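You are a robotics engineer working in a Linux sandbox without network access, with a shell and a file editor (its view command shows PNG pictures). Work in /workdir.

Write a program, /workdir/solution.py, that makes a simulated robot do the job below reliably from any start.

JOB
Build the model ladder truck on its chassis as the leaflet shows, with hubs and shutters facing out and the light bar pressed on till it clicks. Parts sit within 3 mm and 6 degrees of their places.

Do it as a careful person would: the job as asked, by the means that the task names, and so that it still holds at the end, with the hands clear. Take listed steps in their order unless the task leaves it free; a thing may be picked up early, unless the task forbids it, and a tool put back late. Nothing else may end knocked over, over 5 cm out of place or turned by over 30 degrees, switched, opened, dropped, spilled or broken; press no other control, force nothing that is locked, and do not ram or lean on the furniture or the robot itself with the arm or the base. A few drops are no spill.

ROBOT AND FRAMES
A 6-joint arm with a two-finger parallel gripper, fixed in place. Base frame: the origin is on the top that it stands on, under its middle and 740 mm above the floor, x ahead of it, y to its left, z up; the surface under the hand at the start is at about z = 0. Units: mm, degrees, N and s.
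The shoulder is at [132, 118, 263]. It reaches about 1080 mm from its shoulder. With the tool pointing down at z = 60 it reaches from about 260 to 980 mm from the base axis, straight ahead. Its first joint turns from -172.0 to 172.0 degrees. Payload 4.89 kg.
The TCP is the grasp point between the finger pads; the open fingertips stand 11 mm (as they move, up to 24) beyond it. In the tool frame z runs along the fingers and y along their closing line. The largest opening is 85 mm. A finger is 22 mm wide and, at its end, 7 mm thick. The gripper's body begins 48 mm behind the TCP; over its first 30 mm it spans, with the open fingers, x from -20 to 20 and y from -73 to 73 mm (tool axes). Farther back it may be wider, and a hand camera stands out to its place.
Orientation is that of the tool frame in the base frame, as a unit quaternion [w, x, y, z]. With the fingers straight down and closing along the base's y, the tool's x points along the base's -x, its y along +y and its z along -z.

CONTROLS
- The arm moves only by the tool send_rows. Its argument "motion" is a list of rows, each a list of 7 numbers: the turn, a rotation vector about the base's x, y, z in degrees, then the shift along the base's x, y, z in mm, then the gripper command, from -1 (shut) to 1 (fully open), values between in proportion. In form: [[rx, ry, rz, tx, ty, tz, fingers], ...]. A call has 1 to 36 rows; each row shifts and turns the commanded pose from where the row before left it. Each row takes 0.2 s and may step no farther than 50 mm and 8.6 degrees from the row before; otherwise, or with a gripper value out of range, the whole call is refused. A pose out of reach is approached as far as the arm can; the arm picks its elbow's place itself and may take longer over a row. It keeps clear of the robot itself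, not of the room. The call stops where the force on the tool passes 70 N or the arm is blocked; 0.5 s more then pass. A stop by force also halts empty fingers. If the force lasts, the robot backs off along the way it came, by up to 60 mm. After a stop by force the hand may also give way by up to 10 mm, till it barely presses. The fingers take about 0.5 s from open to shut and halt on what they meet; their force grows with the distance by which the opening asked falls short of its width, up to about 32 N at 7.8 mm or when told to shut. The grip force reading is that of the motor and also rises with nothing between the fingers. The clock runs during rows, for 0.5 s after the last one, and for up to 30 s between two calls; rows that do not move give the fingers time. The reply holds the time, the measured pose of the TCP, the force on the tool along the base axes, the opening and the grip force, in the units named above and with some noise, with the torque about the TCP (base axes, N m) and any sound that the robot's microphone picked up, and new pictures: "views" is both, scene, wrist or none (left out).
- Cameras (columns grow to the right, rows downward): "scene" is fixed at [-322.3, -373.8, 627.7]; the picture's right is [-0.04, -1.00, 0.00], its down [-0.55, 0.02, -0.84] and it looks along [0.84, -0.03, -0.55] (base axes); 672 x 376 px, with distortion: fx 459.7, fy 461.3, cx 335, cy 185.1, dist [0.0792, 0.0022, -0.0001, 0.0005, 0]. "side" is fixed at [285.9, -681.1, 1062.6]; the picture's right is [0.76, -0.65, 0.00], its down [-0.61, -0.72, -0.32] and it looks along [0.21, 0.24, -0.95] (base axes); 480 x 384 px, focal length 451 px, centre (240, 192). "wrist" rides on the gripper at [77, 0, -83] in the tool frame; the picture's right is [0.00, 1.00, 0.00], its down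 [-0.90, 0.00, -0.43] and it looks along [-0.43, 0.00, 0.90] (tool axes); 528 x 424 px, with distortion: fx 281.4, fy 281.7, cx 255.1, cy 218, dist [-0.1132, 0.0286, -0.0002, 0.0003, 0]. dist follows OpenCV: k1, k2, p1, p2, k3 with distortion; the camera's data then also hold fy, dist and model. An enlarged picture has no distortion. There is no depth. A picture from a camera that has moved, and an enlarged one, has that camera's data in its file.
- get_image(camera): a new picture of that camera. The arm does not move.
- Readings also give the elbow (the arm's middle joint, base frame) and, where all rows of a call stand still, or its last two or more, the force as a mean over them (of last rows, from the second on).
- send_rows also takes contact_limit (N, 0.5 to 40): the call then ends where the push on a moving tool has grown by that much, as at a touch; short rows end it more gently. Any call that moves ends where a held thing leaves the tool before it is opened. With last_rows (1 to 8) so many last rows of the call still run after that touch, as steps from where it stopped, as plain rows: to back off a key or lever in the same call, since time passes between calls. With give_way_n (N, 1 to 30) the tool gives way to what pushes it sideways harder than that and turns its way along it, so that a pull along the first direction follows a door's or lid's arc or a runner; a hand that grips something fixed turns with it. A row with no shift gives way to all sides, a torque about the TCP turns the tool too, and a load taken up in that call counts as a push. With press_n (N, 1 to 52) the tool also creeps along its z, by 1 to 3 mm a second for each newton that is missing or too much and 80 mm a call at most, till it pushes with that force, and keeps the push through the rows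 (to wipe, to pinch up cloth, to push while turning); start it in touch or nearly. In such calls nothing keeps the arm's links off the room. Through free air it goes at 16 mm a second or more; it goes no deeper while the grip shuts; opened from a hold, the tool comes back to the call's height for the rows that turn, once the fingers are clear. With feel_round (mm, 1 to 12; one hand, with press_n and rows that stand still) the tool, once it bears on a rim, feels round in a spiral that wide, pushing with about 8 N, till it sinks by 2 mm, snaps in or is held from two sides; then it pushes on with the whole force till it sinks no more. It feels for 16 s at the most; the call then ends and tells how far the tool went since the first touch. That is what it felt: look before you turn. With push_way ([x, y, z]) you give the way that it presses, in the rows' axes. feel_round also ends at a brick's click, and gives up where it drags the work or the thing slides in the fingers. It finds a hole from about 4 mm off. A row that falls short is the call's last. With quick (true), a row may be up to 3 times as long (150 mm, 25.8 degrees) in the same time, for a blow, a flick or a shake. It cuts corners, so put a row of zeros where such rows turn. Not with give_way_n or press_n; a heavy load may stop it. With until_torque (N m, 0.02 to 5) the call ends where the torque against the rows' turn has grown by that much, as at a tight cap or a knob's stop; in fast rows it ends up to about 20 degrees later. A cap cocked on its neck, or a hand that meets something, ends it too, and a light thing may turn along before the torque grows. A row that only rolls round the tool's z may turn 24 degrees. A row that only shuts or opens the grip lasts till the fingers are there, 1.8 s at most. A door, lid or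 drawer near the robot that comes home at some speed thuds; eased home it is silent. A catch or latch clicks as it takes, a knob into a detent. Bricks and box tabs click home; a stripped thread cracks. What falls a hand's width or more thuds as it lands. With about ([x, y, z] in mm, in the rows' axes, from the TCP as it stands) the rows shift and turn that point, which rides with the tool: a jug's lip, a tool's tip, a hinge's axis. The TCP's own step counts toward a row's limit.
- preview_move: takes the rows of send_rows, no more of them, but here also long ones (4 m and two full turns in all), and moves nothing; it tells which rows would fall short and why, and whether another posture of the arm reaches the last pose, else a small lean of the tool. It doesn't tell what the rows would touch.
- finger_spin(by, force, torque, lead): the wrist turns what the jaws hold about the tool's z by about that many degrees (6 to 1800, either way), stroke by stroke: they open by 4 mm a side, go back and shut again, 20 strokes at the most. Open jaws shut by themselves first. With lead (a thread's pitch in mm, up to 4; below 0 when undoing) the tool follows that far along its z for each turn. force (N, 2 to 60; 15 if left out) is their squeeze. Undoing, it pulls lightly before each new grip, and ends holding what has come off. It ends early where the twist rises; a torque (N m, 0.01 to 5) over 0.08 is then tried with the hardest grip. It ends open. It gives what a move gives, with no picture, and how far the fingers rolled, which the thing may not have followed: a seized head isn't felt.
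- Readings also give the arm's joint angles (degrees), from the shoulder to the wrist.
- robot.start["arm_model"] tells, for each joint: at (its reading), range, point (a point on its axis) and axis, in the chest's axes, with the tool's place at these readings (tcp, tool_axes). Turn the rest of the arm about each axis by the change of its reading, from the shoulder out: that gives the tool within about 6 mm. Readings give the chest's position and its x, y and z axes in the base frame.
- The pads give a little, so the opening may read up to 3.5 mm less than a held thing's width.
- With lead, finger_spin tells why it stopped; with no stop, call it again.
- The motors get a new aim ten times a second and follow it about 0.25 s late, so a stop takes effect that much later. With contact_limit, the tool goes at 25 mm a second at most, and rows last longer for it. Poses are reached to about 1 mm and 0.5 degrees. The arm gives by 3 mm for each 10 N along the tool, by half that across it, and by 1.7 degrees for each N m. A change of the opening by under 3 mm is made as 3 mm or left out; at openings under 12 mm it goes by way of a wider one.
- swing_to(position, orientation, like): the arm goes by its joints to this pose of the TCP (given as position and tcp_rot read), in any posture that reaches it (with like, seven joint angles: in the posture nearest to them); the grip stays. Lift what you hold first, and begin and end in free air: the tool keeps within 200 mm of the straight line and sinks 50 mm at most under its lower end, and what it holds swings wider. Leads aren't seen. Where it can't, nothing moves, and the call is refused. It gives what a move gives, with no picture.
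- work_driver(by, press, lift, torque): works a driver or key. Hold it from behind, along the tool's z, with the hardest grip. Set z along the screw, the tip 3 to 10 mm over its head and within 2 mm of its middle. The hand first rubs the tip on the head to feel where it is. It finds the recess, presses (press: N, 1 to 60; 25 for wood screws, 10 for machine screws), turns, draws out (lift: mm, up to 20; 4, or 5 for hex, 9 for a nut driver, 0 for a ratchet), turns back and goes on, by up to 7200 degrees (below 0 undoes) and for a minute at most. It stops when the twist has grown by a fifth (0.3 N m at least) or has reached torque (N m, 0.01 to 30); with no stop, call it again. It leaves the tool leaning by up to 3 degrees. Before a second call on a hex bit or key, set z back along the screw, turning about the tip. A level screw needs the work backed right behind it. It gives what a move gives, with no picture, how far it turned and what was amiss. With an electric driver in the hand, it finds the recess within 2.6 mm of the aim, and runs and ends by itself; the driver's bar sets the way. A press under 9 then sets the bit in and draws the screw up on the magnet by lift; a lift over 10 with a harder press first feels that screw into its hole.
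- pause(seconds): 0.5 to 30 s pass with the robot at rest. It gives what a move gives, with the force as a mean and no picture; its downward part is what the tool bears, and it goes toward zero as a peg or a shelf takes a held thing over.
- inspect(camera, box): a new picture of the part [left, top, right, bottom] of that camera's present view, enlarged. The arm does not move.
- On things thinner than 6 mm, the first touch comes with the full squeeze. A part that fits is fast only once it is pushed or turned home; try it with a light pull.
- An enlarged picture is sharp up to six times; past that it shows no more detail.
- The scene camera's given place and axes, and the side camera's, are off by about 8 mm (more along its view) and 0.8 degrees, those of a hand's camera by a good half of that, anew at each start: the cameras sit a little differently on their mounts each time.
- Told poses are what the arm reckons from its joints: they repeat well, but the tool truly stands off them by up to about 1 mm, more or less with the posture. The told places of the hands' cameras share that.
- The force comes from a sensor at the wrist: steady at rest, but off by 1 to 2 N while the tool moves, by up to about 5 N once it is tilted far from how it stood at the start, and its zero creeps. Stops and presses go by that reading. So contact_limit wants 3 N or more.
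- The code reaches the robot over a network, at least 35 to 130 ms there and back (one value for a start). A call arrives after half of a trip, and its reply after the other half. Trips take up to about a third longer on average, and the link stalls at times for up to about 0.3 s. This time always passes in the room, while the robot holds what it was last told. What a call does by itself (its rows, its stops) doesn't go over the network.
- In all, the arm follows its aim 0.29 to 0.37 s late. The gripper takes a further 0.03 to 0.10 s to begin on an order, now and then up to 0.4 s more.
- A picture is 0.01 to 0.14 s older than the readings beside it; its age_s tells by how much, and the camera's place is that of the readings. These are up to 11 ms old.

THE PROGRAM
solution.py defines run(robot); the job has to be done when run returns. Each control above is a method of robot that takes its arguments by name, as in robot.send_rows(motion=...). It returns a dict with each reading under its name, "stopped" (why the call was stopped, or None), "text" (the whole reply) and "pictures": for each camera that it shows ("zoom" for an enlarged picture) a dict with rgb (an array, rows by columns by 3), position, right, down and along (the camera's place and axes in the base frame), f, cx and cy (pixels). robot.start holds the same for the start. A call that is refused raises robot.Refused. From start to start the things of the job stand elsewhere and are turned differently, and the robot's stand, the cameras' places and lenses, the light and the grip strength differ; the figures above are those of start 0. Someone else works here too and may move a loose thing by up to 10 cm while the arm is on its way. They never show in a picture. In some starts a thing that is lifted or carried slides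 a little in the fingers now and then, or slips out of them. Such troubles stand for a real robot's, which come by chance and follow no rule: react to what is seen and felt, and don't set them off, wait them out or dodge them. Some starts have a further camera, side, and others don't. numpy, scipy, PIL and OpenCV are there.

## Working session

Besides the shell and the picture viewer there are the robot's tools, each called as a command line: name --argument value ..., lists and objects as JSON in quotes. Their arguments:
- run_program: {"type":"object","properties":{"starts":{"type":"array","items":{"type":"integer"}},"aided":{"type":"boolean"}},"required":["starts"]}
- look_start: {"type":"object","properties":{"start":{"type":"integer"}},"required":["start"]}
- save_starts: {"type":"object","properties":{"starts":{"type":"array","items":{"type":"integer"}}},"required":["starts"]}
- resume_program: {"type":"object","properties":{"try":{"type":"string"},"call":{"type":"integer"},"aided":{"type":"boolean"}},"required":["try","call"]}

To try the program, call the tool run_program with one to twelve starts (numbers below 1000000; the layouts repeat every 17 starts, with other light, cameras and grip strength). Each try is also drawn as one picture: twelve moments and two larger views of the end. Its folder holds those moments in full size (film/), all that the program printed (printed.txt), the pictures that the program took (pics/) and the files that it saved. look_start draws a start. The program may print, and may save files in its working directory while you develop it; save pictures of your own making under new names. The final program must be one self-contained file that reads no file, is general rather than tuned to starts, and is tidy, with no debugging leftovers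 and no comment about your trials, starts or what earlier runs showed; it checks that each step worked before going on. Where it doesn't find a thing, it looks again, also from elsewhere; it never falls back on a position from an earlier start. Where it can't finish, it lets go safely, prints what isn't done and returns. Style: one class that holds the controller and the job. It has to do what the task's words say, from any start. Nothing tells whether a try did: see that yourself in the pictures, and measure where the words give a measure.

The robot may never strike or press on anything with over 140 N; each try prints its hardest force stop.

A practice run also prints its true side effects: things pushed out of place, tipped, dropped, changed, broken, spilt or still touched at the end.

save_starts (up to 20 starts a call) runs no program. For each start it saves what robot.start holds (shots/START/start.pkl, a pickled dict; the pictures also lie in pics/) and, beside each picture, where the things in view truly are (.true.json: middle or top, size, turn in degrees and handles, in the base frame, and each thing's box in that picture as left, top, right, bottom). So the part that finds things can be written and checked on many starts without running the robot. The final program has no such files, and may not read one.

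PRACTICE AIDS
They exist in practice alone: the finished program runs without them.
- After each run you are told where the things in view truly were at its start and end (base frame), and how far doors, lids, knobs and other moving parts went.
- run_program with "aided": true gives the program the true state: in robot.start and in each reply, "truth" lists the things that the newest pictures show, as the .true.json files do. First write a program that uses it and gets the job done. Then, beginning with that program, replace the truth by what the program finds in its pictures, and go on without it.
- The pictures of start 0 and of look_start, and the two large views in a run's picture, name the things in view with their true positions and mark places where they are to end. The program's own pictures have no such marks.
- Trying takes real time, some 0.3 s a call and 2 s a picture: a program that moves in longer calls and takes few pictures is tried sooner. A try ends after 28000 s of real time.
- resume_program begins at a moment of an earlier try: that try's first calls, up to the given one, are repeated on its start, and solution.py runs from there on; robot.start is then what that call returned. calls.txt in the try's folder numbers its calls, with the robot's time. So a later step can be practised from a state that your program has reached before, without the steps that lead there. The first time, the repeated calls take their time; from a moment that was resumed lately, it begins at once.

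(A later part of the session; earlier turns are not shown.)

```bash
cd /workdir && cat dev/grasp.py
```

```text
from detect import *


# ---------------------------------------------------------------- choosing grips

PAD_WIDTH, PAD_LENGTH = 22.0, 37.0
STEEPEST_LEAN, REGRIP_COST = 52.0, 3.0
FINGER_PLAY = (7.0, 4.5, 2.5)


def grips_on(hold, middle):
    """Tool poses that pinch a pair of faces, each with a cost for small contact and a long lever."""
    closing, u, v = np.roll(np.eye(3), -hold.axis, 0)
    centre = hold.patch.mean(1)
    half = np.abs([u, v]) @ np.ptp(hold.patch, axis=1) / 2
    a, b = np.meshgrid(*[np.linspace(-h, h, int(4 * h) + 1)[1::2] for h in half])
    points = a.reshape(-1, 1) * u + b.reshape(-1, 1) * v
    reach = tip_reach(np.ptp(hold.patch[hold.axis]))
    offsets = [k * s for s in (0, 3, 6, 9, 13, 20, 30, 40, 50, 60) for k in SIDES][1:]
    for angle, offset in itertools.product(np.radians(np.arange(0, 360, 10)), offsets):
        along = np.cos(angle) * u + np.sin(angle) * v
        aside = np.cross(closing, along)
        strip = points[np.abs(points @ aside - offset) < PAD_WIDTH / 2]
        if not len(strip):
            continue
        deep = strip @ along
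        for depth in (3.5, 4.8, 6.2, 8, 10.5, 13, 16, 20, 25):
            tip = deep.min() - 0.5 + depth
            touched = strip[(deep < tip) & (deep > tip - PAD_LENGTH)]
            if len(touched) < min(60, 0.7 * len(points)) or tip > deep.max() + 5:
                continue
            lever = np.linalg.norm((centre + touched.mean(0) - middle) * [1, 1, 0.4])
            cost = 130 / max(len(touched), 20) + lever / 14 + abs(touched.mean(0) @ aside - offset) / 10
            for k in SIDES:
                yield pose(centre + offset * aside + (tip - reach) * along, np.c_[k * aside, k * closing, along]), cost


def grips_of(part):
    """All the ways to hold a kind of part in which the hand meets it only with its pads."""
    if not hasattr(part, "grips"):
        columns = []
        for hold in part.holds:
            poses, cost = (np.array(c) for c in zip(*grips_on(hold, part.model.middle)))
            width = np.ptp(hold.patch[hold.axis])
            free = clearance(moved(poses, hand_bulk(width + 0.8, width + 0.8)), part.bulk, 1.0) > 0.3
            columns.append((poses[free], cost[free], np.full(free.sum(), width)))
        poses, cost, width = (np.concatenate(c) for c in zip(*columns))
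        part.grips = Record(pose=poses, cost=cost, width=width)
    return part.grips


def hand_costs(tools, widths, site, plays, least):
    """Cost of standing the hand at each pose (inf where it does not fit) and the opening to use there."""
    lean = np.degrees(np.arccos(np.clip(-tools[:, 2, 2], -1, 1)))
    cost, opening = np.full(len(tools), np.inf), widths.copy()
    usable = np.flatnonzero(lean < STEEPEST_LEAN)
    usable = usable[reachable(tools[usable]) & reachable(raised(tools[usable], 55.0))]
    usable = usable[clearance(arm_bulk(tools[usable]), site.things, 4.0) > 2.0]
    for width in np.unique(widths[usable]):
        index = usable[widths[usable] == width]
        index = index[clearance(moved(tools[index], hand_bulk(width, width + 2 * plays[0])), site.ground, 1.0) > 0.7]
        for rank, play in enumerate(plays):
            wide = min(width + 2 * play, FULL_OPENING)
            gap = clearance(moved(tools[index], hand_bulk(width, wide)), site.things, 8.0)
            crowding = np.where(gap > least, 2 / (np.maximum(gap, 0) + 0.6) + 0.5 * rank, np.inf)
            better = crowding < cost[index]
            cost[index[better]], opening[index[better]] = crowding[better], wide
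            index = index[gap < 8.0]
    for tried in site.shunned:
        same = (np.abs(tools[:, :3, 1] @ tried[:3, 1]) > 0.95) & (tools[:, :3, 2] @ tried[:3, 2] > 0.99)
        cost += 1.5 * (same & (np.linalg.norm(tools[:, :3, 3] - tried[:3, 3], axis=1) < 8))
    return cost + (lean / 22) ** 2 + cramped(tools, site.refused), opening


def stand_costs(grips, wanted, places, *surroundings):
    """hand_costs for the wanted grips with the part at each of several places; shape (places, grips)."""
    cost, opening = np.full((2, len(places), len(grips.pose)), np.inf)
    index = np.flatnonzero(wanted)
    tools = (np.array(places)[:, None] @ grips.pose[index]).reshape(-1, 4, 4)
    found = hand_costs(tools, np.tile(grips.width[index], len(places)), *surroundings)
    cost[:, index], opening[:, index] = (f.reshape(len(places), -1) for f in found)
    return cost, opening


def spare_places(part, face, site, near):
    """For each of twelve yaws, a roomy place on the mat where the part could lie on the given face."""
    mat = site.mat
    x, y = np.mgrid[-340:341:20, -120:121:20].reshape(2, -1)
    spots = np.array([mat @ pose((a, b, 0)) for a, b in zip(x, y)])
    spots = spots[np.abs(np.linalg.norm(spots[:, :3, 3] - BASE_AXIS, axis=1) - 580) < 260]
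    detour = np.linalg.norm(spots[:, :3, 3] - near, axis=1)
    places = []
    for yaw in range(0, 360, 30):
        options = spots @ pose(rotation=turn("z", yaw)) @ resting(part.model, face)
        extent = np.ptp(part.model.corners @ (inverse(mat) @ options[0])[:2, :3].T, axis=0) / 2
        on_mat = np.all(np.abs(apply(inverse(mat), spots[:, :3, 3])[:, :2]) + extent < MAT_SIZE[:2] / 2 - 12, 1)
        gap = clearance(moved(options, part.bulk), site.things, 32.0)
        score = np.where(on_mat & (gap > 6), gap - detour / 40, -np.inf)
        if np.isfinite(score.max()):
            places.append(options[score.argmax()])
    return places


def releases(part, place):
    """Poses from which a part that is let go settles into a place, each with a cost."""
    corners, middle = apply(place, part.model.corners), apply(place, part.model.middle)
    floor = corners[:, 2].min()
    options = [(place, 0.0), (raised(place, 4.0), 4.0)]
    for axis in (k * a for a in place[:3, :3].T if abs(a[2]) < 0.1 for k in SIDES):
        foot = np.max((corners[corners[:, 2] < floor + 2] - middle) @ np.cross(axis, [0, 0, 1]))
        tipping = np.degrees(np.arctan2(foot, middle[2] - floor))
        for angle in (a for a in (15, 30, 45, 60) if a < tipping - 9):
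            tilted = about(axis, angle, point=middle)[0] @ place
            tilted = raised(tilted, floor - apply(tilted, part.model.corners)[:, 2].min())
            fall = apply(tilted, part.model.middle)[2] - middle[2]
            options += [(raised(tilted, drop), 3 + angle / 20 + fall / 3 + drop) for drop in (0.0, 3.0, 6.0)]
    return options


def release_costs(part, grips, spent, places, values, site, slack):
    """For each grip, what was spent on it plus the cost of letting go at a valued place, and the pose for that."""
    options = [(T, cost + value) for place, value in zip(places, values) for T, cost in releases(part, place)]
    least, best = np.full(len(spent), np.inf), np.zeros((len(spent), 4, 4))
    for T, price in sorted(options, key=lambda option: option[1]):
        wanted = spent + price < np.minimum(least, least.min() + slack)
        if wanted.any():
            cost = spent + price + stand_costs(grips, wanted, [T], site, FINGER_PLAY[:1], 2.0)[0][0]
            best[cost < least], least = T, np.minimum(cost, least)
    return least, best


def place_values(part, grips, direct, places, site):
    """The cost of getting a part from each spare place to its seat, by further regrips if need be."""
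    size, ups = part.model.high - part.model.low, np.array(places)[:, 2, :3]
    slender = np.array([size[k] / np.delete(size, k).min() for k in np.abs(ups).argmax(1)]) / 4
    at_spare = stand_costs(grips, np.ones(len(direct), bool), places, site, FINGER_PLAY[:1], 2.0)[0]
    regrip, onward = 0.5 * grips.cost + REGRIP_COST, direct
    for hop in range(3):
        values = slender + np.min(at_spare + onward, axis=1)
        onward = np.minimum(onward, regrip + np.min(at_spare + values[:, None], axis=0))
        if hop == 0 and ups[:, 2].min() < 0.9:
            k = values.argmin()
            onward = np.minimum(onward, release_costs(part, grips, regrip, [places[k]], [values[k]], site, np.inf)[0])
    return values


def plan_move(part, T, seat, site):
    """How to take a part lying at T, and where to: to its seat or, for a new grip, to a spare place."""
    grips = grips_of(part)
    everything = np.ones(len(grips.pose), bool)
    seats = [raised(seat @ A, part.let_go) for A in part.alike]
    for least in (0.4, -0.6):
        direct = grips.cost + stand_costs(grips, everything, seats, site, [3.5], least)[0].min(0)
        if np.isfinite(direct.min()):
            break
    lying = np.array([T @ A for A in part.alike])
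    at_start, opening = stand_costs(grips, everything, lying, site, FINGER_PLAY, 1.2)
    taking, turns = at_start.min(0), at_start.argmin(0)
    k = np.argmin(taking + direct)
    cost, spare = taking[k] + direct[k], None
    for faces, good_enough in ((FACES[:1], direct.min() + REGRIP_COST + 4), (part.faces, 25.0)):
        if cost > good_enough and np.isfinite(taking.min()):
            places = [P for face in faces for P in spare_places(part, face, site, T[:3, 3])]
            values = place_values(part, grips, direct, places, site) if places else []
            total, poses = release_costs(part, grips, taking + 0.5 * grips.cost + REGRIP_COST, places, values, site, -2)
            if total.min() < cost:
                k, cost, spare = total.argmin(), total.min(), poses[total.argmin()]
    if not np.isfinite(cost):
        return None
    return Record(tool=lying[turns[k]] @ grips.pose[k], grip=grips.pose[k], width=grips.width[k],
                  span=grips.width[k], opening=opening[turns[k], k], spare=spare, square=True, cost=cost)


def squared_in_jaws(part, T, points, tool, tip):
    """The pose that the jaws turn a part to and its width there, or None unless they meet two holding faces."""
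    local = apply(inverse(tool), points)
    pinched = local[(np.abs(local[:, 0]) < PAD_WIDTH / 2 - 1) & (local[:, 2] < tip - 3)]
    if not len(pinched):
        return None
    ends, held, options = pinched[pinched[:, 1].argsort()[[0, -1]]], inverse(tool) @ T, []
    for hold, A in itertools.product(part.holds, part.alike):
        axis = (held @ A)[:3, hold.axis]
        axis, width = axis * np.sign(axis[1]), np.ptp(hold.patch[hold.axis])
        if axis[1] > 0.6 and (ends[1] - ends[0]) @ axis > width - 1.5:
            options.append((axis, width))
    if not options:
        return None
    axis, width = max(options, key=lambda option: option[0][1])
    R = cv2.Rodrigues(turn_between(axis, np.array([0.0, 1.0, 0.0])))[0]
    turned = (pinched - pinched.mean(0)) @ R[1]
    middle = pinched.mean(0) * [1, 0, 1] - [0, (turned.min() + turned.max()) / 2, 0]
    return Record(pose=tool @ pose(middle - R @ pinched.mean(0), R) @ held, width=width)


def rough_grips(model, T, points):
    """Tool poses from all sides that straddle a part near its middle, each with the width it spans and a cost."""
    size = model.high - model.low
    shifts = (0, 15, -15) if size.max() > 100 else (0,)
    leans, tilts = (0, 15, -15, 30, -30, 40, -40, 50, -50), (0, 10, -10, 20, -20, 30, -30)
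    for yaw, lean, tilt, shift in itertools.product(range(0, 360, 10), leans, tilts, shifts):
        R = turn("z", yaw) @ turn("x", tilt) @ turn("y", lean) @ DOWN
        spot = apply(T, model.middle) + shift * T[:3, size.argmax()]
        if reachable(pose(spot - 30 * R[:, 2], R)):
            local = (points - spot) @ R
            strip = local[np.abs(local[:, 0]) < PAD_WIDTH / 2]
            surface = strip[np.abs(strip[:, 0]) < 3.5, 2].min(initial=0.0)
            for depth in (2.5, 5, 8, 12, 17, 23) if len(strip) > 20 else ():
                tip = max(surface, strip[:, 2].min()) + depth
                across = strip[strip[:, 2] < tip, 1]
                width = np.ceil(np.ptp(across) / 2) * 2
                if width < FULL_OPENING - 5 and tip < strip[:, 2].max() + 4:
                    place = spot + R @ [0, (across.min() + across.max()) / 2, tip - tip_reach(width)]
                    yield pose(place, R), width, 18 / depth + abs(shift) / 15 + abs(tilt) / 8 + width / 10


def plan_snatch(part, T, site):
    """A rough grip on a part that offers no square one; the part may turn as the jaws shut."""
    points = apply(T, filling(part.model))
    options = list(rough_grips(part.model, T, points))
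    if not options:
        return None
    tools, widths, price = (np.array(column) for column in zip(*options))
    cost, opening = hand_costs(tools, widths, site, FINGER_PLAY, 0.6)
    cost += price
    for k in np.argsort(cost)[:np.isfinite(cost).sum()]:
        turned = squared_in_jaws(part, T, points, tools[k], tip_reach(widths[k]))
        hand = moved(tools[k], hand_bulk(opening[k], opening[k]))
        if turned is not None and clearance(hand, moved(T, part.bulk), 1.0) > 0.5:
            return Record(tool=tools[k], grip=inverse(turned.pose) @ tools[k], width=turned.width, span=widths[k],
                          opening=opening[k], spare=None, square=False, cost=cost[k])
    return None
```

```bash
cd /workdir && cat dev/search.py dev/motion.py
```

```text
class Part2:
    # ------------------------------------------------------------ finding things

    def survey(self, points, slant=8.0):
        """Views of the points from above."""
        yaw = heading(self.mat[:3, 0])
        return [self.photograph(point, 130.0) for point in points if self.go_look(point, yaw, slant, 300.0)]

    def survey_mat(self, slant=8.0, beyond=0.0):
        xs, ys = np.linspace(-375 - beyond, 375 + beyond, 7), np.array([-115 - beyond, 0, 115 + beyond])
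        return self.survey([apply(self.mat, (x, y, 0)) for k, x in enumerate(xs) for y in ys * (-1) ** k], slant)

    def furnish(self, sides):
        """The mat, the table and the leaflet that leans beside the mat, as obstacles."""
        length, width, thickness = MAT_SIZE / [2, 2, 1]
        ground = blocks((length, width, (-60, 0)), (2000, 2000, (-200, -thickness)))
        leaflets = [moved(pose((0, (width + 28) * k, -thickness), turn("z", 90 - 90 * k) @ turn("x", -26)),
                          blocks((218, (0, 60), (0, 325)))) for k in sides]
        self.room = moved(self.mat, np.concatenate([ground, *leaflets]))

    def glimpse_mat(self):
        """A rough pose of the mat from the first pictures, or from new ones with the hand turned elsewhere."""
        pictures = list(self.robot.start["pictures"].values())
        for _ in range(4):
            mat = find_mat([make_view(p) for p in pictures], MAT_SIZE[2], 8)
            if mat is not None:
                return mat
            self.glide(pose(self.tool[:3, 3] + [0, 0, 40], turn("z", 90) @ self.tool[:3, :3]))
            pictures = [self.robot.get_image(camera=c)["pictures"][c] for c in ("scene", "wrist")]
        raise RuntimeError("the mat is not to be seen")

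    def get_bearings(self):
        """Find the mat, the chassis and the parts; the chassis also shows how the camera sits on the hand."""
        if self.mat is not None: return  # DEV
        self.mat = self.glimpse_mat()
        for slant in (8.0, 20.0, 0.0):
            self.furnish(SIDES)
            views = self.survey_mat(slant)
            plan = make_plan(views, self.mat, (-300, -200), (300, 200), self.room[:1])
            found = detect(plan, self.chassis.kind, [], self.room[:0], False)
            if found and found[0].rating > 0.5 and self.calibrate_on(found[0].pose):
                break
        else:
            raise RuntimeError("the chassis is not to be found")
        for view in views:
            view.camera = view.told @ self.mount_error
        mat = find_mat(views, self.chassis.pose[2, 3], 3)
        self.mat = mat @ pose(rotation=turn("z", 180 * (apply(inverse(mat), middle_of(self.chassis))[1] < 0)))
        self.furnish([1])
        self.take_stock(views)

    def calibrate_on(self, T):
        self.chassis.pose, model, stations = T, self.chassis.kind.model, []
        for yaw, slant in [(0, 10), (-80, 10), (-150, 25), (0, 45), (80, 45), (150, 10)]:
            if self.go_look(apply(T, (0, 0, 30)), heading(T[:3, 0]) + yaw, slant, 260.0):
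                stations.append([self.photograph(apply(T, (x, 0, 30)), 85.0) for x in (-75, 75)])
        mount_error, T = calibrate(stations, model, T)
        support = fit(sum(stations, []), model, T, spread(1, 1, 1, 1), [0.35]).support
        log("calibrated", off(mount_error, np.eye(4)), T[:3, 3], heading(T[:3, 0]), support)  # DEV
        if support > 0.6:
            self.mount_error, self.chassis.pose = mount_error, T
        return support > 0.6

    def loose(self):
        return [p for p in self.pieces if p.name in SEARCH_ORDER and not p.step and p is not self.held]

    def take_stock(self, views, low=(-480, -260), high=(480, 280)):
        """Check the loose pieces against new views, and search these for the ones that are not where they were."""
        for piece in self.loose():
            near = [] if piece.pose is None else views_of(views, middle_of(piece), 4)
            if near:
                others = self.bodies(piece)
                seen = appraise(near, piece.kind.model, piece.pose, spread(1, 2, 1.5, 1), (1.5, 0.8), others)
                if seen.count > 60 and seen.rating < 0.4:
                    log("gone:", piece.name, rated(seen))  # DEV
                    self.lose(piece)
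        missing = sorted((p for p in self.loose() if p.pose is None), key=lambda p: SEARCH_ORDER.index(p.name))
        if not missing:
            return
        supports = np.concatenate([self.room[:1], moved(self.chassis.pose, self.chassis.kind.bulk[:1])])
        plan = make_plan(views, self.mat, low, high, supports)
        dump("stock", self, views, low, high)  # DEV
        leaflet = moved(self.mat, blocks((215, (200, 400), (-20, 100))))
        for fallen, least in ((False, 0.56), (True, 0.35)):
            for piece in (p for p in missing if p.pose is None and (fallen or not p.fallen)):
                cradled = not fallen and piece.name == "wheel"
                known = [p for p in self.known() if p.name != "cradle" or not cradled]
                found = detect(plan, KIT["cradled wheel"] if cradled else piece.kind, known, leaflet, fallen)
                log("search", piece.name, fallen, np.array([r.rating for r in found[:4]]), *[np.r_[apply(inverse(self.mat), r.pose[:3, 3]), r.pose[2, :3]] for r in found[:1]]) if fallen or DEBUG.calls > 100 else 0  # DEV
                piece.guesses = [r.pose for r in found[:4] if r.rating > least - 0.06 * cradled]
                if piece.guesses:
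                    piece.pose, piece.fallen = piece.guesses.pop(0), fallen
                    if cradled:
                        self.pieces.append(new_piece("cradle", piece.pose))

    def lose(self, piece):
        """Note that a piece is no longer where it was."""
        if piece is self.held:
            piece.last_seen, piece.fallen, self.held = self.tool[:3, 3] + 20 * self.tool[:3, 2], True, None
        elif piece.pose is not None:
            piece.last_seen = middle_of(piece)
        piece.pose = None

    def examine(self, piece):
        """Measure a loose piece in close views from several sides; returns whether it is there."""
        part, others, views = piece.kind, self.bodies(piece), []
        point = middle_of(piece)
        across = heading(piece.pose[:3, 1 if abs(piece.pose[2, 1]) < 0.7 else 2])
        across += 180 * (abs(wrapped(across - heading(-self.tool[:3, 0]))) > 90)
        doubt, tolerances = spread(10 if piece.fallen else 4, 5, 4, 3), (3, 2, 1.2, 0.8, 0.5, 0.35)
        variants, seen = part.mistakes + part.tumbles * piece.fallen, None
        for yaw, slant in ((25, 12), (-30, 48), (150, 48), (70, 48)):
            if self.go_look(point, across + yaw, slant, max(185.0, 2.6 * part.model.radius), views, others):
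                views.append(self.photograph(point, part.model.radius + 18))
            if len(views) > 1 + piece.fallen:
                seen = appraise(views, part.model, piece.pose, doubt, tolerances, others)
                seen = best_variant(views, part, variants, seen, spread(2, 3, 2, 2), tolerances[1:], others)
                log("examine", piece.name, rated(seen), off(seen.pose, piece.pose))  # DEV
                if seen.lead > 40 or seen.rating < 0.25:
                    break
        if seen is None:
            return False
        level = laid_flat(part, seen.pose, self.mat[2, 3])
        if level is not None:
            seen = appraise(views, part.model, level, spread(0.1, 2, 2, 0.4), tolerances[-3:], others)
        snap("examine " + piece.name, views, part.model, seen.pose, others)  # DEV
        if seen.rating < (0.5 if piece.fallen else 0.42):
            return False
        piece.pose = seen.pose
        return True

    def search_near(self, point):
        x, y, _ = apply(inverse(self.mat), point)
        spots = [(x + 70 * i, y + 70 * j * (-1) ** i, 15) for i in (-1, 0, 1) for j in (-1, 0, 1)]
        self.take_stock(self.survey(apply(self.mat, spots)), (x - 140, y - 140), (x + 140, y + 140))

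    def locate(self, piece):
        """Measure a loose piece, searching for it, ever more widely, if it is not where it was."""
        for search in (None, "near", (8.0, 0.0), (22.0, 70.0), (38.0, 30.0)):
            if search == "near" and piece.last_seen is not None:
                self.search_near(piece.last_seen)
            elif isinstance(search, tuple):
                self.take_stock(self.survey_mat(*search))
            if piece.pose is not None:
                first = piece.pose
                for piece.pose in [first] + piece.guesses:
                    if self.examine(piece):
                        piece.guesses = []
                        return
                piece.pose, piece.guesses = first, []
                self.lose(piece)
        raise LookupError(f"the {piece.name} is not to be found")

    def mounted(self):
        return [p for p in self.pieces if p.step]

    def truck(self):
        """The truck as far as it is built, as one kind of thing in the chassis' frame."""
        places = [(p.kind, inverse(self.chassis.pose) @ p.pose) for p in self.mounted()]
        return Record(model=shape(*[placed(s, T) for part, T in places for s in part.model.solids]), mistakes=[],
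                      bulk=np.concatenate([moved(T, part.bulk) for part, T in places]), alike=[np.eye(4)])

    def move_truck(self, T):
        motion = T @ inverse(self.chassis.pose)
        for piece in self.mounted():
            piece.pose = squared(motion @ piece.pose)

    def sight_truck(self, views, others=()):
        """Fit the truck to the views and move what is known of it along."""
        model, T = self.truck().model, self.chassis.pose
        seen = fit(views, model, T, spread(0.08, 0.5, 1.0, 0.4), (1.5, 1.0, 0.6, 0.4, 0.3), others)
        if seen.support < 0.6:
            wider = fit(views, model, T, spread(0.08, 3, 6, 0.4), (6, 4, 3, 2, 1.4, 1, 0.6, 0.4, 0.3), others)
            seen = max(seen, wider, key=lambda r: r.support)
        log("  truck s%.2f n%d" % (seen.support, seen.count), off(seen.pose, T))  # DEV
        if seen.support < 0.6: snap("truck", views, model, seen.pose, others)  # DEV
        if seen.count > 60:
            self.chassis.sure = seen.support > 0.45
            if not self.chassis.sure:
                raise RuntimeError("the truck is not where it was")
            self.move_truck(seen.pose)

    def find_truck(self):
        """Search the mat for the truck, which has been moved."""
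        views, truck = self.survey_mat(), self.truck()
        plan = make_plan(views, self.mat, (-300, -200), (300, 220), self.room[:1])
        found = detect(plan, truck, [], self.room[:0], False)
        found.append(appraise(views_of(views, middle_of(self.chassis), 4), truck.model, self.chassis.pose,
                              spread(1, 4, 4, 1), (2.5, 1.5, 0.8)))
        best = max(found, key=lambda r: r.rating)
        log("find truck", rated(best), off(best.pose, self.chassis.pose))  # DEV
        if best.rating < 0.4:
            raise RuntimeError("the truck is not to be found")
        level = pose((*best.pose[:2, 3], self.chassis.pose[2, 3]), turn("z", heading(best.pose[:3, 0])))
        self.move_truck(level)
        self.sight_truck(views_of(views, middle_of(self.chassis), 6))
from grasp import *


# ---------------------------------------------------------------- the job

# Offsets (mm) across its way at which a part is tried on its seat, until it goes on.
PROBES = [(0, 0), (0, 0), (0.8, 0.8), (-0.8, -0.8), (0.8, -0.8), (-0.8, 0.8), (1.8, 0), (-1.8, 0)]

TROUBLES = (RuntimeError, ValueError)

# No loose part stands taller than this above the mat.
STRAY_HEIGHT = 44.0


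def new_piece(name, T=None):
    """One thing of the kit; 'pose' is None while it is not known and 'step' is set once it is on the truck."""
    return Record(name=name, kind=KIT[name], pose=T, step=None, in_hand=None, gripped=None, taken_at=None,
                  width=None, sure=True, fallen=False, clicked=False, last_seen=None, guesses=[])


def middle_of(piece):
    return apply(piece.pose, piece.kind.model.middle)


class TruckBuilder:
    """Drives the arm, keeps track of the parts and builds the truck."""

    def __init__(self, robot):
        self.robot = robot
        self.robot = Spy(robot)  # DEV
        self.note(robot.start)
        self.target = self.tool
        self.grip = float(min(1.0, 2 * self.opening / FULL_OPENING - 1))
        wrist = robot.start["pictures"]["wrist"]
        self.lens = Record(f=wrist["f"], centre=np.array([wrist["cx"], wrist["cy"]]), dist=wrist.get("dist", (0, 0)),
                           size=np.array(wrist["rgb"].shape[1::-1]))
        self.told_mount = inverse(self.tool) @ make_view(wrist).told
        self.mount_error = np.eye(4)
        self.mat = self.held = None
        self.refused, self.shunned, self.heard = [], [], ""
        self.room = np.zeros((0, 5, 3))
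        self.chassis = new_piece("chassis")
        self.chassis.step = Record(place=np.eye(4))
        self.pieces = [self.chassis] + [new_piece(step.name) for step in STEPS]

    # ------------------------------------------------------------ moving

    def note(self, reply):
        w, x, y, z = reply["tcp_rot"]
        self.tool = pose(reply["position"], Rotation.from_quat([x, y, z, w]).as_matrix())
        self.opening, self.force = reply["opening"], np.array(reply["ft_force"], float)
        return reply

    def rows(self, path):
        return [[*step, self.grip] for step in steps_along(path)]

    def follow(self, path, **options):
        """Send the tool through the poses; returns why it was stopped, if it was."""
        sabotage(self, path, options)  # DEV
        for first in range(0, len(path), 36):
            leg = [self.target, *path[first:first + 36]]
            try:
                reply = self.note(self.robot.send_rows(motion=self.rows(leg), **options))
            except self.robot.Refused as reason:
                raise RuntimeError(f"a move was refused: {reason}") from None
            stopped = reply["stopped"] or ("out of reach" if "out of reach" in reply["text"] else None)
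            self.heard += "".join(line for line in reply["text"].splitlines() if line.startswith("heard"))
            self.track(leg, stopped, "contact_limit" in options)
            if self.held and "left the tool" in str(stopped):
                raise RuntimeError(f"the {self.held.name} has slipped out of the fingers")
            if stopped:
                return stopped
        return None

    def track(self, leg, stopped, feeling):
        """Keep the commanded pose in step with the measured one, which wanders about it by a millimetre."""
        end, way = leg[-1], unit(leg[-1][:3, 3] - leg[0][:3, 3])
        if stopped and feeling:
            end = shifted(end, way * ((self.tool[:3, 3] - end[:3, 3]) @ way))
        afresh = (stopped and not feeling) or exceeds(leg[0], end, 25, 5) or exceeds(self.tool, end, 3, 2)
        self.target = squared(nudged(end, (1.0 if afresh else 0.6) * difference(self.tool, end)))

    def reaches(self, path):
        """Whether the arm can go through the poses without meeting the robot's body or its own limits."""
        path = [self.target, *path[::-1][::-(-len(path) // 36)][::-1]]
        try:
            return "would fall short" not in self.robot.preview_move(motion=self.rows(path))
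        except self.robot.Refused:
            return False

    def glide(self, goal, step=30.0):
        """Go straight to the goal; it is an error not to get there."""
        self.arrive(self.follow(between(self.target, goal, step, 6.0)[1:]), goal)

    def arrive(self, stopped, goal):
        distance, angle = apart(self.tool, goal)
        if stopped or distance > 6 or angle > 3:
            raise RuntimeError(f"the arm stopped {distance:.0f} mm short: {stopped or 'out of reach'}")

    def known(self, *leave_out):
        return [p for p in self.pieces if p.pose is not None and not any(p is q for q in (self.held, *leave_out))]

    def bodies(self, *leave_out):
        return [(p.kind.model, p.pose) for p in self.known(*leave_out)]

    def site(self, *leave_out):
        """What the hand has to keep clear of."""
        things = np.concatenate([self.room[2:], *[moved(p.pose, p.kind.bulk) for p in self.known(*leave_out)]])
        return Record(mat=self.mat, ground=self.room[:2], things=things, refused=self.refused, shunned=self.shunned)

    def obstacles(self, height):
        """All known things, and a layer over the table in which a part may lie unknown."""
        return np.concatenate([moved(self.mat, blocks((2000, 2000, (-200, height)))), self.site().things])

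    def load(self):
        """The hand and what it holds, in the tool frame."""
        carried = [moved(self.held.in_hand, self.held.kind.bulk)] if self.held else []
        return np.concatenate([hand_bulk(self.opening, self.opening), *carried])

    def route(self, start, goal, margin=14.0):
        """A path to the goal that rises as far as it must to clear everything."""
        line = between(start, goal, 12.0, 4.0)
        load, obstacles = self.load(), self.obstacles(STRAY_HEIGHT + 4 - margin)
        lift, todo = np.zeros(len(line)), np.arange(len(line))
        while len(todo) and lift.max() < 320:
            todo = todo[clearance(with_arm(raised(line[todo], lift[todo]), load), obstacles, margin) < margin]
            lift[todo] += 8.0
        index = np.arange(len(line))
        lift = np.max(lift - 8.0 * np.maximum(np.abs(index[:, None] - index) - 1, 0), axis=1)
        line = raised(line, lift)
        fine = [*between(start, line[0], 12.0, 4.0), *line, *between(line[-1], goal, 12.0, 4.0)]
        path, longest = [start], 26.0 if self.held else 40.0
        for here, ahead in zip(fine, fine[1:]):
            if exceeds(path[-1], ahead, longest, 8.2):
                path.append(here)
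        return path[1:] + [goal]

    def way_to(self, goal):
        """A path that the arm can follow to the goal, directly or over the middle of the mat, or None."""
        path = self.route(self.target, goal)
        if self.reaches(path):
            return path
        halfway = pose(self.mat[:3, 3] + [0, 0, 190], turn("z", heading(self.mat[:3, 3])) @ DOWN)
        path = self.route(self.target, halfway) + self.route(halfway, goal)
        return path if self.reaches(path) else None

    def travel(self, goal):
        """Go to the goal over everything in the way."""
        path = self.way_to(goal)
        if path is None:
            self.refused.append(goal)
            raise RuntimeError("the arm cannot get there")
        self.arrive(self.follow(path), goal)

    def set_opening(self, width):
        self.grip = float(np.clip(2 * width / FULL_OPENING - 1, -1, 1))
        self.follow([self.target] * 2)

    # ------------------------------------------------------------ looking

    def sighted(self, point, camera):
        """Pixel and depth of a point in the wrist camera's full picture."""
        q = apply(inverse(camera), point)
        xy = q[:2] / max(q[2], 1.0)
        k1, k2 = self.lens.dist[:2]
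        square = min(xy @ xy, 1.5)
        return self.lens.centre + self.lens.f * xy * (1 + k1 * square + k2 * square ** 2), q[2]

    def photograph(self, point, radius):
        """An enlarged wrist picture of the surroundings of a point."""
        size = self.lens.size
        pixel, depth = self.sighted(point, self.tool @ self.told_mount @ self.mount_error)
        half = size / 2 * np.clip(2 * radius * self.lens.f / max(depth, 50.0) / size[1], 1 / 6, 1)
        middle = np.clip(pixel, half, size - half)
        frame = np.round([*middle - half, *middle + half]).astype(int).tolist()
        view = make_view(self.robot.inspect(camera="wrist", box=frame)["pictures"]["zoom"])
        view.tool = pose(self.tool[:3, 3], view.told[:3, :3] @ self.told_mount[:3, :3].T)
        view.told = view.tool @ self.told_mount
        view.camera = view.told @ self.mount_error
        DEBUG.tools[DEBUG.calls] = view.tool; pickle.dump((DEBUG.tools, self.told_mount, self.mount_error), open("tools.pkl", "wb"))  # DEV
        view.blockers = [(finger_shape(self.opening), view.tool)]
        return view

    def standpoint(self, point, yaw, slant, distance):
        """The tool pose from which the camera sees a point at a slant from the vertical, clear of the fingers."""
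        def looking(angle):
            return turn("z", yaw) @ [np.sin(np.radians(angle)), 0, -np.cos(np.radians(angle))]
        along, right = looking(slant + 17), turn("z", yaw)[:, 1]
        camera = pose(point - distance * looking(slant), np.c_[right, np.cross(along, right), along])
        return camera @ inverse(self.told_mount @ self.mount_error)

    def go_look(self, point, yaw, slant, distance, unlike=(), hiders=()):
        """Take the camera to the free standpoint nearest to the one asked for; returns whether there was one."""
        choices = list(itertools.product(range(-180, 180, 15), (0, 15, 30, 45, -15, -30), (1, 1.25, 1.6, 2.1)))
        choices = [(dy, ds, k) for dy, ds, k in choices if 0 <= slant + ds <= 62]
        poses = np.array([self.standpoint(point, yaw + dy, slant + ds, distance * k) for dy, ds, k in choices])
        eyes = (poses @ self.told_mount)[:, :3, 3]
        cost = np.array([abs(dy) / 40 + abs(ds) / 20 + 3 * (k - 1) for dy, ds, k in choices])
        for view in unlike:
            angle = np.degrees(np.arccos(np.clip(unit(eyes - point) @ unit(view.camera[:3, 3] - point), -1, 1)))
            cost += np.maximum(35 - angle, 0) / 5
        cost += 20 * (cast_all(hiders, point, unit(eyes - point)) < np.inf)
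        cost[~reachable(poses, 12.0)] = np.inf
        load, obstacles, refused = self.load(), self.obstacles(STRAY_HEIGHT - 20), []
        for k in np.argsort(cost + cramped(poses, ()))[:np.isfinite(cost).sum()]:
            if np.isfinite(cramped(poses[k], refused)) and clearance(with_arm(poses[k], load), obstacles, 25.0) >= 25.0:
                path = self.way_to(poses[k])
                if path is not None:
                    self.arrive(self.follow(path), poses[k])
                    return True
                refused.append(poses[k])
        return False
```

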